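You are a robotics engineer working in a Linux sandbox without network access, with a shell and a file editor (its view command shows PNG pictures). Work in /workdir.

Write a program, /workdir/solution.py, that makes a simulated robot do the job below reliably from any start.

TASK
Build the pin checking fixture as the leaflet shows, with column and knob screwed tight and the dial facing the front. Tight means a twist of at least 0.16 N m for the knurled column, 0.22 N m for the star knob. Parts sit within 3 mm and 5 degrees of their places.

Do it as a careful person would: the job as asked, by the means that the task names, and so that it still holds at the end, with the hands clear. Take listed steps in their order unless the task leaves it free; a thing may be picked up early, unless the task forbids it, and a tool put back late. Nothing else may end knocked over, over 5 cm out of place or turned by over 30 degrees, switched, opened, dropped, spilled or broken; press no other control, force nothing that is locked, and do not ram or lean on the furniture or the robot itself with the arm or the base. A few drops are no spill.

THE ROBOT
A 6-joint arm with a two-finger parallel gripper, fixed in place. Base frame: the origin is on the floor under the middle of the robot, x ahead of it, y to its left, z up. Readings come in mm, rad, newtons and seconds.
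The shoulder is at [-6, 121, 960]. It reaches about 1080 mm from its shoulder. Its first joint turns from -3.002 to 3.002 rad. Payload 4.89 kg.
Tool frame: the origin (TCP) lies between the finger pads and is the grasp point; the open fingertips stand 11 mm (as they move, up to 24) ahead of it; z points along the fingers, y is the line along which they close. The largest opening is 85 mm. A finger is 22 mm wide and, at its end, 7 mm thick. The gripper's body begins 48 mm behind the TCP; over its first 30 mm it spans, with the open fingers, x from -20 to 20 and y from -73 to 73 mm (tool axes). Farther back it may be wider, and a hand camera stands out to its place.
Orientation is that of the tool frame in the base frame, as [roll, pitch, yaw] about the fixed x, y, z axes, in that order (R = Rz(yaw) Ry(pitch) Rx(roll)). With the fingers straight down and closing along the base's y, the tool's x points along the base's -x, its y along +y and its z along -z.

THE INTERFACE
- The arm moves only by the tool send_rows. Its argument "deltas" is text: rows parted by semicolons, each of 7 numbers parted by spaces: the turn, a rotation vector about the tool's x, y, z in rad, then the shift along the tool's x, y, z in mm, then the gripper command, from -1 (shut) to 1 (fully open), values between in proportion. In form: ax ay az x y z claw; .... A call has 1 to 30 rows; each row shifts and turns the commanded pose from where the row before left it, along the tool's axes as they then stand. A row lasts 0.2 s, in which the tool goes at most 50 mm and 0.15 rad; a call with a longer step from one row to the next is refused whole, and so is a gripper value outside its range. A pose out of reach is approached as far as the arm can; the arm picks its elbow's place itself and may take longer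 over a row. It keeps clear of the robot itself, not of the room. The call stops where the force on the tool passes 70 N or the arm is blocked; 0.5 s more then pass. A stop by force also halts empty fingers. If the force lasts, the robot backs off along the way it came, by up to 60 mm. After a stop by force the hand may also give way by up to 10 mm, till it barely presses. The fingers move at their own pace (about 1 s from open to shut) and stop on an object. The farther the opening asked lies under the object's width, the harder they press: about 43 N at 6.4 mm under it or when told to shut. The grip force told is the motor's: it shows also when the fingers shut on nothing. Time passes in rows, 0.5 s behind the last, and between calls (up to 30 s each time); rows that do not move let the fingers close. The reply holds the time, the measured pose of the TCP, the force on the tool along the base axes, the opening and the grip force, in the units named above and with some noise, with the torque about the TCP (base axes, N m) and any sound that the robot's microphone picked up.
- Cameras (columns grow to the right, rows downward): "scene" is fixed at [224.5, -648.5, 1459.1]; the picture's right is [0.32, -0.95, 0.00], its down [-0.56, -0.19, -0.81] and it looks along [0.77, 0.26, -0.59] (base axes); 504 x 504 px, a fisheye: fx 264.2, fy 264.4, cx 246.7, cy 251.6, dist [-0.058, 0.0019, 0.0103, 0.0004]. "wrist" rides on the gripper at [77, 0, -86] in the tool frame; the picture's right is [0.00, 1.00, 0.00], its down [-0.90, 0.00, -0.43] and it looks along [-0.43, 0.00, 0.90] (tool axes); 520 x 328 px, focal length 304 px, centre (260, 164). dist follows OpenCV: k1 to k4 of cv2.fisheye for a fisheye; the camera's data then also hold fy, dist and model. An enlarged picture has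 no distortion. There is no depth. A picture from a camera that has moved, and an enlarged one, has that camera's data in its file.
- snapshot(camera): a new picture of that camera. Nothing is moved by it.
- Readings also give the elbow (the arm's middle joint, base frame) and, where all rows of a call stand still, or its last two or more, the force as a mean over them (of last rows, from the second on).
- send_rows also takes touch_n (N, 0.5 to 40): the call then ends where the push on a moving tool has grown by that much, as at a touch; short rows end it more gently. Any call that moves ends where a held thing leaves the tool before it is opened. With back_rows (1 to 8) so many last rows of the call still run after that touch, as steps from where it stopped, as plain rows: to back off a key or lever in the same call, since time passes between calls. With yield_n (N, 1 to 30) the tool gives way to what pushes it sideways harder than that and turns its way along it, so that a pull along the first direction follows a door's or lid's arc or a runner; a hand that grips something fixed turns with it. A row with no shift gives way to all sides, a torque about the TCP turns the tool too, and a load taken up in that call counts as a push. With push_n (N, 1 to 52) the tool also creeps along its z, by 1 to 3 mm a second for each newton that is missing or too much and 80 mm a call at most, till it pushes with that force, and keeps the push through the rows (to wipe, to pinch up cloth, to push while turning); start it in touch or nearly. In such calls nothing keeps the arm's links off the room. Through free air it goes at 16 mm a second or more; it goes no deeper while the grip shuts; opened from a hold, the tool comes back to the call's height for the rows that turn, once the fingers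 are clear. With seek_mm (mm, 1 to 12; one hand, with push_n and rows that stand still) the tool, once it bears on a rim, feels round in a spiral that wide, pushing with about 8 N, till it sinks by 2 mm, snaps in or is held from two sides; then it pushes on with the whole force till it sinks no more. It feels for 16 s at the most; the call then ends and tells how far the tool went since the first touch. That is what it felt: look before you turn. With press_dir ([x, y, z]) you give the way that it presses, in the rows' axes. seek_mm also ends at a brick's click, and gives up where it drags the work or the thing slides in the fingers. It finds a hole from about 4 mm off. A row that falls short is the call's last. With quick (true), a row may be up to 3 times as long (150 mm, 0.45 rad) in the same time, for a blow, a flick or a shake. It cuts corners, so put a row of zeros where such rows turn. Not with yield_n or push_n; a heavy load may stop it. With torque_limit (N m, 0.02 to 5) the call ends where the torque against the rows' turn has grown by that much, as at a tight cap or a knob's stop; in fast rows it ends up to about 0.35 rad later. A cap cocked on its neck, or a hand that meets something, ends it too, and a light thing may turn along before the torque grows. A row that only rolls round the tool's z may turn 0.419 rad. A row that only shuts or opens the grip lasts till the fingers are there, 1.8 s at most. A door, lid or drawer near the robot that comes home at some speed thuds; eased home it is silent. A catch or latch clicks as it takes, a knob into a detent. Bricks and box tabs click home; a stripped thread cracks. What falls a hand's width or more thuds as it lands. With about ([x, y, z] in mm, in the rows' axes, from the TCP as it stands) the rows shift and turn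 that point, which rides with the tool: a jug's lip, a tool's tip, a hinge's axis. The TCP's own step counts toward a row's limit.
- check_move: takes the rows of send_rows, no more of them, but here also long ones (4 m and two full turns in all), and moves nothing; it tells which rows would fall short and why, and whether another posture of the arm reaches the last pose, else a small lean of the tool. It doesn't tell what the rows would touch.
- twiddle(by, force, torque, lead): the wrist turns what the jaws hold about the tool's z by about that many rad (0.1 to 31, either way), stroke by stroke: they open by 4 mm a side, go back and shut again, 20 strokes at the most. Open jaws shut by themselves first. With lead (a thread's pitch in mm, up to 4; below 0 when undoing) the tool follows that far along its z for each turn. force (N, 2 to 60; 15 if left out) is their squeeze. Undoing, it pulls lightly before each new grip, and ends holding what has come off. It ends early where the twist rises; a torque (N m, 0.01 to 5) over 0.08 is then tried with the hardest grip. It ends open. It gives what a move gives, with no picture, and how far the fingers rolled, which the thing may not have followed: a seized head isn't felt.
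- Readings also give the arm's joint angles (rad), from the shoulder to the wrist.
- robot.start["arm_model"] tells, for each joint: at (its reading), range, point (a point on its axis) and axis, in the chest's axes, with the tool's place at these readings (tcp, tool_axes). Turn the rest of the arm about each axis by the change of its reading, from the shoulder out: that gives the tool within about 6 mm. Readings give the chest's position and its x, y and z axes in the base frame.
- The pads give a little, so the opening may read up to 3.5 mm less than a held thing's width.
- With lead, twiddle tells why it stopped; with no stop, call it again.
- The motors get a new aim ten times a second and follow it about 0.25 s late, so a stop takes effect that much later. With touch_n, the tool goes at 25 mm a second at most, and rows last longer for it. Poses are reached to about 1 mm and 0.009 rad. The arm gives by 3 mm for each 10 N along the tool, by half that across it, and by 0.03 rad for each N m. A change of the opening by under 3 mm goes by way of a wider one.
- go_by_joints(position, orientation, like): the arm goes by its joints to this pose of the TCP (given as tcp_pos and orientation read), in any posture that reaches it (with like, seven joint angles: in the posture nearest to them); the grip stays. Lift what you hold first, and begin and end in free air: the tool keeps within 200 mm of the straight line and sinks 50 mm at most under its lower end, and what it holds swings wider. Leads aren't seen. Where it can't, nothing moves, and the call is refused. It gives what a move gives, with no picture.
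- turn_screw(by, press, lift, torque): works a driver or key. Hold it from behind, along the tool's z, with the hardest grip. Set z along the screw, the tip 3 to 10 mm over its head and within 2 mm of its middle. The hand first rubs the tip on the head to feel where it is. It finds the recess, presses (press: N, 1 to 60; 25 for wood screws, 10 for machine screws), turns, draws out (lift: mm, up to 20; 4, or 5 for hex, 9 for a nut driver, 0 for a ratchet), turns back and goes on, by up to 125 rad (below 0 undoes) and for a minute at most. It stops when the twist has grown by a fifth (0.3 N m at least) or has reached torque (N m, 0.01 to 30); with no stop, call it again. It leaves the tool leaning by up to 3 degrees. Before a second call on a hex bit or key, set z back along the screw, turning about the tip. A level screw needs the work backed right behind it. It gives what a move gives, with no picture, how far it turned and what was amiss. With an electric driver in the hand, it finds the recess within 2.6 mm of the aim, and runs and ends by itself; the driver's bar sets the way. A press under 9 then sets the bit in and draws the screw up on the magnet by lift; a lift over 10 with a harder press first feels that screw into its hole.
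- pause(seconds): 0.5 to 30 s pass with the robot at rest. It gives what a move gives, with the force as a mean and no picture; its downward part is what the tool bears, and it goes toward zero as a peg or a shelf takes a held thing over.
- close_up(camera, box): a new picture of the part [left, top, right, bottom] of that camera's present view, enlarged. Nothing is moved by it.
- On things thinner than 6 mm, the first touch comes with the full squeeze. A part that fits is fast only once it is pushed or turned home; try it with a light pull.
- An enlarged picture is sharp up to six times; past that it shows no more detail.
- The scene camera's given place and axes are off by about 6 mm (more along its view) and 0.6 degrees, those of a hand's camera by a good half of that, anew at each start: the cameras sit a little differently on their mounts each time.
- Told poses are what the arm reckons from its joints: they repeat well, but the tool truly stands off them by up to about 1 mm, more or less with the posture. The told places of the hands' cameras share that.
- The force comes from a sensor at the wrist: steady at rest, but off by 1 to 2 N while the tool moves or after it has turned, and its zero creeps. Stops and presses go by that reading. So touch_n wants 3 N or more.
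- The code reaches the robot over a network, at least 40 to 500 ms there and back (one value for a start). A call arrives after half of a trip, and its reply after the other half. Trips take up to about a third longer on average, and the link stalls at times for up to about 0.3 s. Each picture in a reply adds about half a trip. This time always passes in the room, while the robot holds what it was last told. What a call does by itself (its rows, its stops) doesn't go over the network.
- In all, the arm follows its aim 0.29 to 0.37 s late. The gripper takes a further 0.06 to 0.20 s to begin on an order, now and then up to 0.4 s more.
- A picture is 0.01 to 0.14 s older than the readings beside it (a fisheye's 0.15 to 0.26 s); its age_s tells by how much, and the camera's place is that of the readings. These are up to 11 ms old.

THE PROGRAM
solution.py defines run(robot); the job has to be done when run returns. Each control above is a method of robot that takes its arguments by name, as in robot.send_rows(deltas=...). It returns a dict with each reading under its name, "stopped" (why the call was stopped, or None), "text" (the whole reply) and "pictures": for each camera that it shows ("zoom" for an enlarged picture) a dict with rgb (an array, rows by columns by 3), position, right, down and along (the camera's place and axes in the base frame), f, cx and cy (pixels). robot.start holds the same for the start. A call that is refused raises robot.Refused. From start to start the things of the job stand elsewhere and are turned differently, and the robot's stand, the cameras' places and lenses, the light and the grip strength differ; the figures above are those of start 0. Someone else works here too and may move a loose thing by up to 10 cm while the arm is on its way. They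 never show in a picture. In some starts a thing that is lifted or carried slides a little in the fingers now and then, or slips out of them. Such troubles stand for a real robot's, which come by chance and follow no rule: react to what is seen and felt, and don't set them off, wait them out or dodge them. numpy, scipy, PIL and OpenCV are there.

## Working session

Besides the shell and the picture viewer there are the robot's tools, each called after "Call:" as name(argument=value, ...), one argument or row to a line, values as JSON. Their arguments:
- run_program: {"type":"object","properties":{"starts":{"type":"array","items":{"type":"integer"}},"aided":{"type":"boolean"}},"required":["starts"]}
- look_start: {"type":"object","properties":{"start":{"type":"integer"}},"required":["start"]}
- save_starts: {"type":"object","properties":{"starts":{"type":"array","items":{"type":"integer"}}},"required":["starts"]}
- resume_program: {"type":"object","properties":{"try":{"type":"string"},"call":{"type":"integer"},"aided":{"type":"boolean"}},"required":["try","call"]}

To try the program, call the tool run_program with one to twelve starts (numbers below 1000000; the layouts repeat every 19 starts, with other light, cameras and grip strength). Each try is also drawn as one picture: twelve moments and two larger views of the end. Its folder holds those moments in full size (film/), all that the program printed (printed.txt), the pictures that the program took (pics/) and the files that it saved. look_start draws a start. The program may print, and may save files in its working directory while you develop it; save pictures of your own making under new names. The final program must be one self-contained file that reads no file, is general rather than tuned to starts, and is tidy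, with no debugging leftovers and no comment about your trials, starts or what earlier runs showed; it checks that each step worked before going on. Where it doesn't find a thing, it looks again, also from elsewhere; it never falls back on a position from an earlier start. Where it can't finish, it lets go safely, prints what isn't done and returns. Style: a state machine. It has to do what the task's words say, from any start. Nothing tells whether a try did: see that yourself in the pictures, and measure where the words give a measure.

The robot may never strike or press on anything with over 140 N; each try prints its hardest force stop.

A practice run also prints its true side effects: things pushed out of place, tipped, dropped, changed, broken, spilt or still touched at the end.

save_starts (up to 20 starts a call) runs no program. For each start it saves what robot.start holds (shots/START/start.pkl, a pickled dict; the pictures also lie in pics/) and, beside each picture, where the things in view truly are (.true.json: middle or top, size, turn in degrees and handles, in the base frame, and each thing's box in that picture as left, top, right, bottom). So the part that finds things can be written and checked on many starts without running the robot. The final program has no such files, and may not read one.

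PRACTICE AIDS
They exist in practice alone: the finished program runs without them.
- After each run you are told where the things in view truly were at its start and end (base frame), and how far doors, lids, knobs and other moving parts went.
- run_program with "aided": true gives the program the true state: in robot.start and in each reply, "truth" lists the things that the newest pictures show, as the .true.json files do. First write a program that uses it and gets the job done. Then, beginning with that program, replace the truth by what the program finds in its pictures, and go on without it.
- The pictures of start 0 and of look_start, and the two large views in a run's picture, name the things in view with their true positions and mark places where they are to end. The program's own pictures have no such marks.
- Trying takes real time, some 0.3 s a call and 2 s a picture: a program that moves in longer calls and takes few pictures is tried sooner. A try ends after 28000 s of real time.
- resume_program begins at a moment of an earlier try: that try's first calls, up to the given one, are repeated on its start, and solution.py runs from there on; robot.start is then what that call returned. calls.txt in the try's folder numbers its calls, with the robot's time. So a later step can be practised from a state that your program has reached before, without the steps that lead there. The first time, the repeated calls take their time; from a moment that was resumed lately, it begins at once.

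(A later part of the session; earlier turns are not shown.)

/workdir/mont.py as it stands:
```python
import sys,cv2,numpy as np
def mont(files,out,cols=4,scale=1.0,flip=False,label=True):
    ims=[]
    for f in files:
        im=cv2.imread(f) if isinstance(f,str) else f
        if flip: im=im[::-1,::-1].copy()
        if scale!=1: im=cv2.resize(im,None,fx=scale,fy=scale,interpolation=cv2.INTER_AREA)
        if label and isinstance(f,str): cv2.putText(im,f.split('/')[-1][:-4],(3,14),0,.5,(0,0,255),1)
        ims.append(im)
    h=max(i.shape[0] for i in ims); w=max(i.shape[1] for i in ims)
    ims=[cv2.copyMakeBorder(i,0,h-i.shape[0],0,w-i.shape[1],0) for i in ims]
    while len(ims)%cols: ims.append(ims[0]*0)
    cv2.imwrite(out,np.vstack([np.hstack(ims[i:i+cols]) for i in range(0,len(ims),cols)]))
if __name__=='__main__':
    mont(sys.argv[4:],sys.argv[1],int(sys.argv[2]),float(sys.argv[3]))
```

```bash
cd /workdir && cat src/g_job.py z_dev.py build.sh dev.py replay.py
```

```text
# ---------------------------------------------------------------- the job

STATIONS = [(450, -10, -10), (450, 420, -10), (570, 420, 5), (720, 420, 14), (720, -10, 14), (570, -10, 5)]
TILES = [[0, 0, 325, 205], [195, 0, 520, 205]]
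TRIES = 6


class Job:
    """The state machine. Each state is a method that returns the next one, or raises Trouble."""

    def __init__(self, robot):
        self.robot = robot
        self.arm = Arm(robot)
        self.camera = Camera(robot.start['pictures']['wrist'], self.arm.pose)
        self.world = World()
        self.planner = Planner(self.world, self.camera)
        self.overview = []
        self.part = self.plan = None
        self.first_place = self.first_look = None
        self.tries = collections.Counter()

    def run(self):
        state = self.survey
        while state:
            try:
                state = self.enter(state)
            except (Trouble, self.robot.Refused) as trouble:
                print(f'{self.part.name if self.part else "bench"}, {state.__name__}: {trouble}')
                state = self.recover if state != self.recover else None

    def enter(self, state):
        return state()

    # ---- moving and looking

    def travel(self, goal):
        stopped = self.arm.follow(self.planner.route(self.arm.pose, goal, self.arm.opening, self.load))
        if stopped or self.arm.miss(goal) > 12:
            raise Trouble(f'the arm did not get there ({stopped or "it fell short"})')

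    def picture(self, box=None):
        if box is None:
            picture = self.robot.snapshot(camera='wrist')['pictures']['wrist']
        else:
            picture = self.robot.close_up(camera='wrist', box=box)['pictures']['zoom']
        view = View(self.camera, picture)
        self.arm.pose = view.told @ inverse(self.camera.mount)
        view.hand = [(shape, self.arm.pose) for shape in hand(round(self.arm.width))[:2]]
        return view

    def close_up(self, *things):
        points = np.vstack([apply(thing.pose, thing.kind.shape.points) for thing in things])
        return self.picture(self.camera.box_round(points, self.arm.pose))

    def face(self, thing, distance, azimuth, point=None):
        point = thing.middle if point is None else point
        self.travel(self.planner.vantage(thing, point, distance, azimuth, self.arm.opening, self.load))

    def fit_base(self, views, spread):
        found = self.world.fit(self.world.base, views, spread)
        if found.support > 0.5:
            self.world.base.pose = found.pose
        return found

    @property
    def load(self):
        return self.part if self.part and self.part.carrier is self.arm else None

    def feel_load(self):
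        """Checks by the fingers' opening that the part is still held."""
        if self.arm.width < self.plan.width - 5:
            self.part.put(self.part.pose)
            raise Trouble('it has slipped out of the fingers')

    def fit_load(self, view, along, across, degrees):
        """Fits the held part, letting it lie somewhat farther along the fingers, across them, or turned."""
        pads = self.arm.pose @ shift(z=finger_reach(self.plan.width) - 8)
        return match(self.part.kind.shape, self.part.pose, [view], [], (across, 1.2, along, 0.01, degrees * DEGREE, 0.015), pads)

    def see_load(self):
        """Checks how the part lies in the fingers. Its distance from the camera is judged by its size, which is
        sure only as a change since the first look."""
        self.feel_load()
        view = self.close_up(self.part)
        found = self.fit_load(view, 8, 5, 12)
        change = inverse(self.arm.pose) @ found.pose @ inverse(self.first_look)
        points = apply(self.first_look, self.part.kind.shape.points)
        slide = np.linalg.norm(apply(change, points) - points, axis=1).max()
        self.trace('load', found, 'slide %.1f' % slide, brief(change))
        if found.support < 0.45:
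            raise Trouble('it is not seen as it should lie in the fingers')
        if slide > 2.5:
            self.part.place = change @ self.first_place
        self.part.pose = self.fit_load(view, 0.1, 0.8, 0.4).pose

    def trace(self, *what):
        pass

    # ---- states

    def survey(self):
        """Looks over the whole bench and finds the fixture's base."""
        self.arm.set_opening(OPEN)
        self.overview = []
        for x, y, tilt in STATIONS:
            self.travel(shift(x, y, BENCH + 370) @ turn(y=-tilt * DEGREE) @ DOWN)
            self.overview += [self.picture(tile) for tile in TILES]
        self.camera.learn_tint(self.overview)
        self.world.map_bench(self.overview)
        return self.calibrate

    def calibrate(self):
        """Learns from views of the base how the camera sits; then finds all else in the survey's pictures."""
        world, base = self.world, self.world.base
        world.search_each(base, self.overview)
        if base.pose is None:
            raise Trouble('the base is not seen')
        world.find_leaflet(self.overview)
        views = []
        for height, rolls in ((215, (-2.1, 0, 2.1)), (135, (2.1, 0, -2.1))):
            for roll in rolls:
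                over = shift(*base.middle[:2], BENCH + height) @ DOWN
                self.travel(self.planner.within_reach(np.r_[Posture(over).polar[:5], roll]))
                views.append(self.close_up(base))
        fit = calibrate(self.camera, base, views, [])
        self.trace('calibration', fit)
        if fit < 0.6:
            raise Trouble('the views of the base do not agree')
        world.map_bench(views)
        world.find_all(self.overview)
        return self.choose

    def choose(self):
        """Takes the leaflet's next part; or, before that, a part that stands on it."""
        wanted = [part for part in self.world.parts if part.carrier is not self.world.base]
        if not wanted:
            return self.inspect
        self.part = wanted[0]
        self.tries[self.part] += 1
        return self.locate if self.tries[self.part] <= TRIES else self.finish

    def locate(self):
        """Sees where the part is now, and what is round it."""
        part = self.part
        if part.pose is None:
            raise Trouble('it is not seen')
        self.face(part, 330, bearing_of(part.middle))
        view = self.picture()
        self.world.refresh(view, part)
        if part.pose is None:
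            raise Trouble('it is not seen')
        return self.prepare

    def prepare(self):
        self.plan = self.planner.plan_fitting(self.part) or self.planner.plan_moving(self.part)
        if not self.plan:
            raise Trouble('there is no way to grip it')
        return self.aim

    def aim(self):
        """Measures the part closely from two sides, ending over it."""
        part, shape = self.part, self.part.kind.shape
        over = backed_off(part.pose @ self.plan.hold, shape, part.pose)
        azimuth = heading(over @ DOWN) + math.copysign(QUARTER, Posture(over).roll)
        self.face(part, 190 + shape.radius, azimuth)
        views = [self.close_up(part)]
        self.travel(over)
        views.append(self.close_up(part))
        found = self.world.fit(part, views, level(4, 6, 1.5))
        self.trace('aim', found)
        if found.support < 0.55:
            raise Trouble('it is not where it was seen')
        part.pose = found.pose
        return self.grip

    def grip(self):
        arm, part, plan = self.arm, self.part, self.plan
        tool = part.pose @ plan.hold
        arm.set_opening(plan.opening, 2)
        stopped = arm.glide(backed_off(tool, part.kind.shape, part.pose) @ shift(z=25))
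        stopped = stopped or arm.glide(tool, 4, touch_n=7)
        if arm.miss(tool) > 4:
            raise Trouble(f'the hand met something on the way in ({stopped})')
        arm.set_opening(0, 2)
        self.trace('grip', tool)
        if not plan.width - 5 < arm.width < plan.width + 2.5:
            raise Trouble(f'the fingers shut to {arm.width:.0f} mm, not to {plan.width:.0f} mm')
        part.put(part.pose, arm)
        part.place = shift(y=(inverse(plan.hold) - part.place)[1, 3]) @ part.place
        view = self.close_up(part)
        found = self.fit_load(view, 0.1, 1.5, 0.6)
        self.trace('load', found)
        if found.support < 0.45:
            raise Trouble('it is not seen as it should lie in the fingers')
        part.pose = found.pose
        self.first_place, self.first_look = part.place, inverse(arm.pose) @ self.fit_load(view, 8, 5, 12).pose
        return self.lift

    def lift(self):
        self.arm.glide(shift(z=26) @ self.arm.pose, 5)
        self.feel_load()
        return self.carry if self.plan.fitting else self.set_down

    def target(self):
        """The pose of the tool at which the held part is in its seat."""
        part, goal = self.part, self.world.base.pose @ self.plan.goal
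        if part.host:
            mouth = goal[:3, 3] + part.kind.entry * UP
            play = apply(part.host.pose @ inverse(self.world.base.pose @ part.host.seat), mouth) - mouth
            goal = shift(*play[:2]) @ goal
        return goal @ inverse(self.part.place)

    def carry(self):
        """Brings the part over its seat, checking on the way where the base is and how the part is held."""
        arm, entry = self.arm, self.part.kind.entry
        lowest = apply(self.world.base.pose @ self.plan.goal, self.part.kind.shape.points)[:, 2].min()
        high = shift(z=max(entry + 30, BENCH + 135 - lowest)) @ self.target()
        self.travel(self.planner.within_reach(Posture(high).polar))
        self.feel_load()
        found = self.fit_base([self.picture()], level(4, 2, 1))
        self.trace('base from high', found)
        if found.support < 0.5:
            raise Trouble('the base is not where it was')
        arm.glide(shift(z=entry + 14) @ self.target(), 12)
        self.feel_load()
        found = self.fit_base([self.picture()], level(1.2, 0.6, 0.8))
        self.trace('base from low', found)
        self.see_load()
        return self.start_thread if self.part.kind.torque else self.seat

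    def seat(self):
        arm, entry, target = self.arm, self.part.kind.entry, self.target()
        arm.glide(shift(z=entry + 3) @ target, 4, rests=2)
        self.trace('over', target)
        arm.follow(steps_between(shift(z=entry + 3) @ target, shift(z=-4) @ target, 1.5), touch_n=5)
        self.trace('touch', target)
        if arm.height - target[2, 3] > 2.5 and self.part.kind is not KINDS['pin']:
            arm.follow([arm.pose], 10, push_n=15, seek_mm=3, press_dir=(-arm.pose[2, :3]).tolist())
            self.trace('seek', target)
            arm.follow(steps_between(arm.pose, shift(z=target[2, 3] - 4 - arm.height) @ arm.pose, 1.5), touch_n=8)
            self.trace('touch', target)
        if self.part.kind is not KINDS['pin']:
            arm.follow([arm.pose], 5, push_n=15, press_dir=(-arm.pose[2, :3]).tolist())
            self.trace('push', target)
        return self.release

    def start_thread(self):
        arm, entry, target = self.arm, self.part.kind.entry, self.target()
        arm.glide(shift(z=entry + 3) @ target, 4, rests=2)
        self.trace('over', target)
        arm.follow(steps_between(shift(z=entry + 3) @ target, shift(z=entry - 8) @ target, 1), touch_n=4)
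        self.trace('touch', target)
        return self.screw

    def screw(self):
        arm, target = self.arm, self.target()
        for _ in range(5):
            arm.note(self.robot.twiddle(by=31, lead=1.25, torque=self.part.kind.torque))
            self.trace('twiddle', target)
            if arm.reply['stopped']:
                break
        return self.release

    def release(self):
        arm, part = self.arm, self.part
        part.put(part.pose)
        arm.set_opening(self.plan.width + 7, 2)
        self.trace('open', arm.pose)
        arm.glide(arm.pose @ shift(z=-12), 4)
        arm.glide(backed_off(arm.pose @ shift(z=12), part.kind.shape, part.pose), 15)
        arm.set_opening(OPEN)
        return self.verify if self.plan.fitting else self.choose

    def set_down(self):
        arm, target = self.arm, self.plan.goal @ inverse(self.part.place)
        self.travel(shift(z=60) @ target)
        self.see_load()
        target = self.plan.goal @ inverse(self.part.place)
        arm.glide(shift(z=10) @ target, 8)
        arm.glide(shift(z=-4) @ target, 1, touch_n=4)
        self.trace('set down', target)
        return self.release

    def verify(self):
        """Checks from two sides that the part sits in its seat, and notes just how."""
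        world, part = self.world, self.part
        part.put(world.base.pose @ self.plan.goal, world.base)
        views, azimuth = [], heading(self.arm.pose @ DOWN)
        for offset in (0, math.copysign(QUARTER, Posture(self.arm.pose).roll)):
            self.face(part, 200, azimuth + offset)
            views.append(self.close_up(part, world.base))
        self.trace('base', self.fit_base(views, level(1.5, 1, 1)))
        found = match(part.kind.shape, part.pose, views, world.bodies(part), (2, 2, 4, 0.03, 0.03, 0.6 if part.kind.sides == 6 else 0.08))
        self.trace('verify', found)
        part.pose = found.pose
        return self.choose

    def inspect(self):
        self.face(None, 330, 0, self.world.base.middle + 50 * UP)
        return self.finish

    def recover(self):
        return None

    def finish(self):
        return None


def run(robot):
    Job(robot).run()


# ---------------------------------------------------------------- development only
import pickle, time, traceback
np.set_printoptions(precision=2, suppress=True, linewidth=200)


class Recorder:
    def __init__(self, robot):
        self._robot, self.start, self.Refused = robot, robot.start, robot.Refused
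        self.log = [('start', {}, self._lean(robot.start))]

    def _lean(self, reply):
        return {k: ({n: {a: b for a, b in p.items() if a != 'rgb'} for n, p in v.items()} if k == 'pictures' else v)
                for k, v in reply.items()}

    def __getattr__(self, name):
        def call(**kw):
            try:
                reply = getattr(self._robot, name)(**kw)
            except self.Refused as e:
                self.log.append((name, kw, {'refused': str(e)}))
                raise
            self.log.append((name, kw, self._lean(reply)))
            return reply
        return call


NAMES = {'base': 'fixture base', 'block': 'parts block', 'cradle': 'pin cradle', 'left vee block': 'vee block', 'right vee block': 'vee block'}


def brief(pose):
    return np.r_[pose[:3, 3], turn_vector(pose) / DEGREE]


def truth_pose(thing, t):
    rest = thing.kind.rests[0]
    pts = apply(rest, thing.kind.shape.points)
    yaw = t['yaw'] * DEGREE
    return shift(*t['centre']) @ turn(z=yaw) @ shift(*-(pts.min(0) + pts.max(0)) / 2) @ rest


class DevJob(Job):
    def enter(self, state):
        print('>>', state.__name__, self.part.name if self.part else '', 'call', len(self.robot.log) - 1, 't=%.0f' % self.arm.reply['time'])
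        if state.__name__ == 'release':
            self.at_release = self.arm.pose, self.part.place
        result = state()
        if state.__name__ == 'verify':
            tool, place = self.at_release
            true = inverse(tool) @ self.part.pose
            print('   IN-HAND error (tool frame)', true[:3, 3] - place[:3, 3], 'tilt %.1f' % (angle_between(true[:3, 2], place[:3, 2]) / DEGREE), 'in hand at', place[:3, 3], 'roll %.1f' % Posture(tool).roll)
        if state.__name__ == 'calibrate':
            self.use_truth()
        if state.__name__ == 'prepare':
            p = self.plan
            print('   plan fitting', p.fitting, 'w', p.width, 'open', p.opening, 'lean pick %.0f' % (lean_of(self.part.pose @ p.hold) / DEGREE),
                  'tips in part', apply(p.hold, [0, 0, finger_reach(p.width)]), 'goal', brief(p.goal))
        return result

    def use_truth(self):
        truth = {(t['name'], tuple(t['centre'])): t for _, _, r in self.robot.log for t in r.get('truth') or []}
        truth = list(truth.values())
        for thing in self.world.things if truth else ():
            if thing.carrier:
                continue
            c = [t for t in truth if t['name'] == NAMES.get(thing.name, thing.name)]
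            if not c:
                print('   no truth for', thing.name)
                continue
            t = min(c, key=lambda t: norm(thing.middle - t['centre'])) if thing.pose is not None else c[0]
            truth.remove(t)
            if thing.pose is None or norm(thing.middle - t['centre']) > 6:
                print('   WRONG', thing.name, None if thing.pose is None else thing.middle, t['centre'])
                thing.pose = truth_pose(thing, t)
        self.world.mark_clutter()

    def trace(self, what, *more):
        arm, out = self.arm, []
        for m in more:
            if isinstance(m, Match):
                old = self.world.base.pose if what.startswith('base') else self.part.pose
                frame = arm.pose if what == 'load' else self.world.base.pose if what == 'verify' else np.eye(4)
                d = np.r_[frame[:3, :3].T @ (m.pose[:3, 3] - old[:3, 3]), frame[:3, :3].T @ turn_vector(m.pose @ inverse(old)) / DEGREE]
                out.append('s=%.2f seen=%.2f ' % (m.support, m.seen) + (str(brief(m.pose)) if what.startswith('base') else str(d)))
            elif isinstance(m, np.ndarray) and m.ndim == 2:
                out.append('off %s F %s w %.1f %s' % (np.r_[arm.pose[:3, 3] - m[:3, 3], turn_vector(arm.pose @ inverse(m)) / DEGREE],
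                                                   np.array(arm.reply.get('mean force', arm.reply['wrist_force'])), arm.width, arm.reply['stopped'] or ''))
                extra = [l for l in arm.reply['text'].split('\n') if ':' not in l or l.split(':')[0] not in arm.reply]
                out.append(' '.join(extra)[:300])
            else:
                out.append(str(m))
        if what == 'calibration':
            out.append(str(brief(self.camera.correction)))
        print('  ', what, *out)


def run(robot):
    import sys
    robot = Recorder(robot)
    job = DevJob(robot)
    out, sys.stdout = sys.stdout, open('trace.txt', 'w')
    try:
        job.run()
    except Exception:
        print(traceback.format_exc())
    finally:
        pickle.dump(robot.log, open('log.pkl', 'wb'))
        sys.stdout.close()
        sys.stdout = out
#!/bin/bash
# ./build.sh [dev]
cd /workdir; cat src/[a-y]_*.py > solution.py; [ "$1" = dev ] && cat z_dev.py >> solution.py; python -m pyflakes solution.py 2>/dev/null; python -c "import ast;ast.parse(open('solution.py').read())"
import glob,pickle,time,sys,os
for f in sorted(glob.glob('/workdir/src/[a-y]_*.py'))+['/workdir/z_dev.py']: exec(compile(open(f).read(),f,'exec'))
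from mont import mont
cv2.setNumThreads(1)
np.set_printoptions(precision=2,suppress=True,linewidth=170)
def sv(s): return pickle.load(open(f'/workdir/runs/{"007" if s<10 else "008"}_start{s}/survey.pkl','rb'))
def draw(v,bodies,im=None,col=(0,255,0),others=()):
    im=v.image[:,:,::-1].astype(np.uint8).copy() if im is None else im
    for e in edges_of(bodies,[v],list(others),0):
        for a in np.round(v.project(e.points)).astype(int): im[a[1],a[0]]=col
    return im
"""from replay import *; job=replay('runs/014_start6', upto=call) re-runs the current code against the recorded replies."""
from dev import *
class Stop(BaseException): pass
class Player:
    class Refused(Exception): pass
    def __init__(s,d,upto=None):
        s.d=d; s.all=pickle.load(open(d+'/log.pkl','rb')); s.upto=upto or len(s.all)-1; s.log=[s.all[0]]
        fs=sorted((f for f in glob.glob(d+'/pics/*.png') if 'scene' not in f),key=lambda f:int(os.path.basename(f).split('_')[0])); s.files=dict(zip([i for i,l in enumerate(s.all) if l[2].get('pictures')],fs)); s.start=s.full(0)
    def full(s,i):
        r=dict(s.all[i][2])
        r['pictures']={n:dict(p,rgb=cv2.imread(s.files[i])[:,:,::-1].copy()) for n,p in r.get('pictures',{}).items() if n!='scene'}
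        return r
    def __getattr__(s,name):
        def call(**kw):
            i=len(s.log)
            if i>s.upto or s.all[i][0]!=name: print('STOP at',i,name); raise Stop
            s.log.append(s.all[i])
            if 'refused' in s.all[i][2]: raise s.Refused(s.all[i][2]['refused'])
            return s.full(i)
        return call
def replay(d,upto=None,quiet=True):
    import io,contextlib
    job=DevJob(Player(d,upto)); job.taken=[]; pic=job.picture
    def picture(*a): v=pic(*a); v.call=len(job.robot.log)-1; job.taken.append(v); return v
    job.picture=picture
    with contextlib.redirect_stdout(io.StringIO() if quiet else sys.stdout):
        try: job.run()
        except Stop: pass
    return job
def show(d,calls,out='pics/d.png',cols=3,quiet=True):
    """Overlays, for the pictures at these calls, the world as believed right after the state that took them."""
    import io,contextlib
    job=DevJob(Player(d,None)); ims={}; pend=[]; pic=job.picture
    def flush():
        for v in pend: 
            b=job.world.bodies(); ims[v.call]=draw(v,b); cv2.putText(ims[v.call],str(v.call),(4,16),0,.55,(0,0,255),2)
        pend.clear()
    def picture(*a):
        v=pic(*a); v.call=len(job.robot.log)-1
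        if v.call in calls: pend.append(v)
        return v
    job.picture=picture; ent=job.enter; fol=job.arm.follow
    def enter(s):
        try: return ent(s)
        finally:
            flush()
            if len(ims)==len(calls): raise Stop
    def follow(*a,**k):
        if job.load: flush()
        return fol(*a,**k)
    job.enter=enter; job.arm.follow=follow
    with contextlib.redirect_stdout(io.StringIO() if quiet else sys.stdout):
        try: job.run()
        except Stop: pass
    L=[ims[c] for c in calls if c in ims]; L+=[L[0]*0]*(-len(L)%cols)
    cv2.imwrite(out,np.vstack([np.hstack(L[i:i+cols]) for i in range(0,len(L),cols)])); return job
if __name__=='__main__': show(sys.argv[1],[int(a) for a in sys.argv[2:]])
```

```bash
cd /workdir && ls runs | tail -30; ls runs/015_start6; grep -v -E '^>> (choose|locate|prepare|lift|aim|release|grip)' runs/015_start6/trace.txt | sed -E 's/; the commanded pose.*//' | cut -c1-220 | head -120; cat dbg4.py
```

```text
004_start6
005_start6
006_start6
007_start0
007_start1
007_start2
007_start3
007_start4
007_start5
007_start6
007_start7
007_start8
007_start9
008_start10
008_start11
008_start12
008_start13
008_start14
008_start15
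008_start16
008_start17
008_start18
008_start3
009_start6
010_start6
011_start6
012_start6
013_start6
014_start6
015_start6
calls.txt
film
film.png
log.pkl
pics
printed.txt
solution.py
trace.txt
>> survey  call 0 t=0
>> calibrate  call 19 t=26
   calibration 0.9750576615333557 [-1.18  2.35 -3.29 -0.39  0.06  0.03]
   WRONG leaflet None [892.0, 15.0, 873.0]
   WRONG knurled column None [739.0, 190.0, 783.0]
   plan fitting True w 12 open 28 lean pick 0 tips in part [ 0. -0. 11.] goal [ -17.  -38.   18.   -0.   -0. -180.]
   aim s=0.97 seen=1.00 [-0.13 -0.23 -0.01  0.   -0.    0.31]
   grip off [ 0.53  0.1  -0.48  0.34 -0.28  0.25] F [-0.57  0.08 -0.11] w 11.8  
   load s=0.93 seen=0.77 [ 0.24 -0.81  0.01 -0.18 -0.01  0.32]
>> carry left vee block call 43 t=95
   base from high s=0.87 seen=0.81 [592.84 109.4  739.95   0.01  -0.01 -89.99]
   base from low s=0.98 seen=0.55 [593.39 109.15 739.88   0.01  -0.01 -90.13]
   load s=0.95 seen=0.76 [-0.5  -0.    0.8  -0.03 -0.03 -0.19] slide 0.3 [ 0.21  0.03  0.08  0.13 -0.38 -0.07]
>> seat left vee block call 48 t=103
   over off [ 0.32  0.23  9.09  0.09 -0.34  0.15] F [ 0.74 -2.91 -1.35] w 11.8  
   touch off [ 0.52 -0.57  0.19  0.09  0.06  0.15] F [ 0.7  0.3 -0.5] w 11.8 stopped in row 9: the force on the tool changed by as much as was asked
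   push off [ 0.52 -0.27 -0.61  0.09  0.06  0.15] F [-2.71  0.38 12.49] w 11.8  
   open off [0. 0. 0. 0. 0. 0.] F [ 0.2   0.06 -0.46] w 19.6  
>> verify left vee block call 55 t=121
   base s=0.96 seen=0.90 [593.3  109.4  739.91   0.01  -0.01 -90.06]
   verify s=0.96 seen=0.87 [-0.15 -0.17 -0.26 -0.05  0.51  0.16]
   plan fitting True w 12 open 28 lean pick 0 tips in part [ 0. -0. 11.] goal [  17.  -38.   18.   -0.    0. -180.]
   aim s=0.96 seen=1.00 [-0.37 -0.07  0.3  -0.   -0.    0.21]
   grip off [ 0.33  0.11 -0.7   0.34 -0.21  0.24] F [ 0.13 -0.41  0.27] w 11.8  
   load s=0.89 seen=0.76 [-1.31 -0.81  0.01 -0.09 -0.06  0.04]
>> carry right vee block call 71 t=157
   base from high s=0.93 seen=0.77 [593.36 109.29 739.67   0.01  -0.01 -90.03]
   base from low s=0.99 seen=0.51 [593.74 109.65 739.61   0.01  -0.01 -89.96]
   load s=0.95 seen=0.75 [-0.9  -0.05  1.    0.05 -0.65 -0.11] slide 1.2 [-1.14 -0.01  0.15  0.15  2.19 -0.1 ]
>> seat right vee block call 76 t=164
   over off [ 0.16 -1.06  8.89 -0.06 -0.11 -0.03] F [-0.38 -0.35 -0.27] w 11.8  
   touch off [ 0.06 -0.26  5.29 -0.12  0.17  0.38] F [ 0.5 -0.4 -2.1] w 11.8 stopped in row 6: the force on the tool changed by as much as was asked
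   seek off [-0.04 -1.26  0.59  0.68 -0.11  0.26] F [0.25 0.   5.89] w 11.8 stopped in row 11: it sank and bears again, or is held from two sides
   touch off [-0.04 -1.16  0.59  0.68 -0.11  0.26] F [0.3 0.2 0.5] w 11.8 stopped in row 5: the force on the tool changed by as much as was asked
   push off [ 0.16 -1.06  0.29  0.63 -0.11  0.26] F [-3.02  0.33 13.3 ] w 11.8  
   open off [0. 0. 0. 0. 0. 0.] F [ 0.56 -0.72  0.23] w 18.5  
>> verify right vee block call 85 t=191
   base s=0.91 seen=0.87 [593.22 109.54 740.24   0.01  -0.01 -90.  ]
   verify s=0.98 seen=0.87 [-0.   -0.1   0.21 -0.1   0.04 -0.  ]
   plan fitting True w 15 open 31 lean pick 0 tips in part [ 0.  0. 38.] goal [-33.  -38.   11.5   0.    0.    0. ]
   aim s=1.00 seen=1.00 [ 0.09  0.16  0.5   0.    0.   -0.13]
   grip off [-0.67 -0.19  0.14 -0.13 -0.06  0.09] F [ 0.33 -0.01  0.12] w 14.8  
   load s=0.98 seen=0.74 [-0.62 -1.4  -0.01  0.55 -0.04  0.  ]
>> carry end stop call 101 t=226
   base from high s=0.97 seen=0.77 [592.77 109.43 740.16   0.01  -0.01 -90.01]
   base from low s=0.99 seen=0.60 [593.4  109.18 740.04   0.01  -0.01 -90.02]
   load s=0.98 seen=0.74 [ 0.33 -0.21 -0.65  0.32 -0.24 -0.01] slide 0.2 [-0.21  0.04  0.15  0.09  0.21  0.  ]
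>> seat end stop call 106 t=234
   over off [-0.48 -0.12 14.97 -0.18  0.13  0.23] F [-2.01  3.23  0.07] w 14.8  
   touch off [ 0.12 -0.12 10.67  0.24  0.13 -0.29] F [-0.1 -1.  -0.5] w 14.8 stopped in row 6: the force on the tool changed by as much as was asked
   seek off [ 0.02 -3.12 -3.93  2.91 -0.99 -0.06] F [-1.05 -1.44  6.81] w 14.8 stopped in row 11: it sank and bears again, or is held from two sides
   touch off [ 0.02 -3.22 -3.93  3.02 -1.02 -0.06] F [0.  0.1 0. ] w 14.8  
   push off [ 0.42 -3.12 -5.23  2.85 -0.98 -0.06] F [-2.85  0.63 12.79] w 14.8  
   open off [0. 0. 0. 0. 0. 0.] F [-0.08  0.18  0.76] w 21.8  
>> verify end stop call 115 t=266
   base s=0.96 seen=0.90 [593.34 109.24 739.93   0.01  -0.01 -90.01]
   verify s=1.00 seen=0.89 [ 0.58 -0.03  0.26  0.03  0.15 -0.03]
   plan fitting True w 12 open 28 lean pick 15 tips in part [ 1.34  0.   -6.57] goal [  0.  -38.   47.8   0.   90.    0. ]
   aim s=0.91 seen=1.00 [ 0.46  0.25 -0.04  0.   -0.    0.13]
   grip off [ 0.11  0.38  0.12  0.2  -0.09  0.29] F [-0.54  0.21 -0.09] w 11.8  
   load s=0.90 seen=0.65 [-1.08 -0.84 -0.01  0.03 -0.06 -0.06]
>> carry reference pin call 131 t=300
   base from high s=0.99 seen=1.00 [593.17 109.31 740.17   0.01  -0.01 -89.83]
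   base from low s=0.98 seen=1.00 [593.34 109.05 740.4    0.01  -0.01 -89.9 ]
   load s=0.99 seen=0.66 [ 0.41 -0.02  0.19  0.04 -3.16 -0.24] slide 1.5 [-1.5   0.09 -0.12  0.02  2.23 -0.14]
>> seat reference pin call 136 t=311
   over off [ 0.24  1.57  5.82  0.02 -0.14  0.16] F [-3.14  5.37  1.99] w 11.8  
   touch off [-0.66 -0.23 -2.98  0.02 -0.25 -0.44] F [-0.2 -0.3  2.4] w 11.8  
   open off [0. 0. 0. 0. 0. 0.] F [-0.07 -0.6   0.47] w 19.2  
>> verify reference pin call 142 t=326
   base s=0.91 seen=1.00 [593.27 109.4  739.99   0.01  -0.01 -90.02]
   verify s=0.80 seen=1.00 [ 1.73 -0.1  -2.7  -0.03 -0.26 -0.15]
   plan fitting True w 26 open 42 lean pick 0 tips in part [-0.  0. 17.] goal [ 0. 20. 24.  0.  0.  0.]
   aim s=0.89 seen=1.00 [ 0.21  0.08  0.51 -0.   -0.   -0.27]
   grip off [ 0.54  0.47 -0.72  0.05  0.32 -0.04] F [ 1.15 -0.48  0.2 ] w 25.9  
   load s=0.92 seen=0.66 [ 0.68 -0.52  0.   -0.08  0.09  0.01]
>> carry knurled column call 158 t=360
   base from high s=0.97 seen=1.00 [593.31 109.33 740.07   0.01  -0.01 -89.98]
   base from low s=0.96 seen=1.00 [593.43 109.28 739.86   0.01  -0.01 -89.99]
   load s=0.93 seen=0.68 [-1.35 -0.02  1.07  0.03 -1.08 -0.  ] slide 2.0 [-0.5   0.01  0.96  0.   -1.43 -0.01]
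>> start_thread knurled column call 163 t=370
   over off [ 0.18 -0.36 17.34  0.12  0.36  0.18] F [ 3.09 -4.22 -3.75] w 25.9  
   touch off [ 0.48  0.04  6.64  0.12 -0.11  0.07] F [ 0.9 -1.5  0. ] w 25.9 stopped in row 12: the force on the tool changed by as much as was asked
>> screw knurled column call 165 t=377
   twiddle off [   0.78    0.14    2.54    0.34   -1.06 -179.9 ] F [-2.99  4.53  1.57] w 39.2  
   twiddle off [  0.98   0.24   2.04  -0.37   0.31 -17.69] F [-0.41  0.85  0.6 ] w 40.0 the twist at the wrist rose to the torque asked for 
   open off [0. 0. 0. 0. 0. 0.] F [-0.38  0.94  0.59] w 32.9  
>> verify knurled column call 171 t=500
   base s=0.92 seen=1.00 [593.17 109.29 739.78   0.01  -0.01 -90.06]
   verify s=0.83 seen=1.00 [ 0.11  0.04  0.65 -0.05 -0.16 -0.01]
   plan fitting True w 12 open 28 lean pick 0 tips in part [ 0. -0. 56.] goal [ 0. 52.  8.  0. -0. 90.]
   aim s=0.93 seen=0.71 [-0.14  0.17 -0.45 -0.   -0.    0.01]
   grip off [-0.78  0.29 -0.35 -0.19  0.16 -0.4 ] F [ 0.9  -0.37 -0.04] w 11.8  
   load s=0.75 seen=0.76 [ 0.58 -0.23  0.   -0.48  0.01  0.  ]
>> carry guide rod call 187 t=534
   base from high s=0.98 seen=1.00 [593.08 109.79 740.14   0.01  -0.01 -90.04]
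   base from low s=0.94 seen=1.00 [593.22 109.69 740.28   0.01  -0.01 -90.04]
   load s=0.99 seen=0.76 [-0.08 -0.24  0.98  0.18  0.58 -0.  ] slide 2.6 [ 0.57  0.03 -0.42  0.25 -2.18 -0.02]
>> seat guide rod call 192 t=543
   over off [ 0.44  0.36 19.21 -0.26  0.11 -0.12] F [ 1.97 -2.71 -2.37] w 11.8  
   touch off [-0.56 -0.44 15.61  0.21  0.1   0.38] F [ 0.8 -0.2 -0.5] w 11.8 stopped in row 6: the force on the tool changed by as much as was asked
   seek off [-2.66 -0.94 13.91  0.05 -0.27  1.13] F [ 0.81 -0.04  6.7 ] w 11.8  
   touch off [-2.26 -0.64 13.91 -0.12 -0.05  0.22] F [-0.7  0.1  1.4] w 11.8 stopped in row 4: the force on the tool changed by as much as was asked
   push off [-2.46 -0.44 13.51  0.11 -0.29  0.21] F [-0.7  -0.56 12.01] w 11.8  
   open off [0. 0. 0. 0. 0. 0.] F [-0.08  0.64  0.38] w 19.2  
>> verify guide rod call 201 t=580
   base s=0.88 seen=1.00 [593.04 109.58 740.22   0.01  -0.01 -90.04]
   verify s=0.29 seen=0.75 [-0.4   1.69  0.21 -0.39 -0.33  0.03]
   plan fitting True w 24 open 40 lean pick 0 tips in part [0. 0. 7.] goal [ 0. 20. 54.  0. -0. 60.]
   aim s=0.99 seen=1.00 [-0.02  0.25  0.5  -0.    0.    0.23]
   grip off [ 0.26 -0.62  0.87 -0.33 -0.13  0.09] F [ 0.1  -0.06  0.76] w 23.7  
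   load s=0.97 seen=0.79 [-0.22 -0.69 -0.02 -0.09  0.17  0.03]
>> carry height sleeve call 217 t=613
   base from high s=0.90 seen=1.00 [593.13 109.16 740.27   0.01  -0.01 -89.96]
   base from low s=0.93 seen=1.00 [593.04 109.36 740.18   0.01  -0.01 -89.95]
   load s=0.95 seen=0.79 [ 0.14 -0.    0.05 -0.02  1.29  0.03] slide 0.2 [ 0.27  0.02 -0.02  0.08 -0.6   0.  ]
>> seat height sleeve call 222 t=619
   over off [ 0.62 -0.09 58.55  0.09 -0.13 -0.01] F [-1.18  0.97  0.26] w 23.7  
   touch off [ 0.92 -0.19 25.65  0.01  0.36 -0.01] F [ 2.7 -0.6 -0.9] w 23.7 stopped in row 25: the force on the tool changed by as much as was asked
   seek off [ 1.82  1.21 -3.05 -0.92  0.73 -1.04] F [ 2.41 -0.13  5.48] w 23.3 stopped in row 11: it sank and bears again, or is held from two sides
from dev import *
log=pickle.load(open(sys.argv[1]+'/log.pkl','rb'))
def P(r):
    T=shift(*r['tcp_pos']); T[:3,:3]=Rotation.from_euler('xyz',r['orientation']).as_matrix(); return T
M=[]
for i,(n,kw,r) in enumerate(log):
    if 'tcp_pos' in r: T=P(r); last=i
    for k,p in r.get('pictures',{}).items():
        if k=='scene': continue
        C=shift(*p['position']); C[:3,:3]=np.c_[p['right'],p['down'],p['along']]
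        m=inverse(T)@C; M.append(np.r_[m[:3,3],turn_vector(m@inverse(turn(y=-0.4447)@turn(z=QUARTER)))/DEGREE,i-last,Posture(T).roll])
M=np.array(M); print(M[0]); print(M[1:].mean(0)); print(M[1:].std(0)); print(M[13:19]); print(M[-8:])
```

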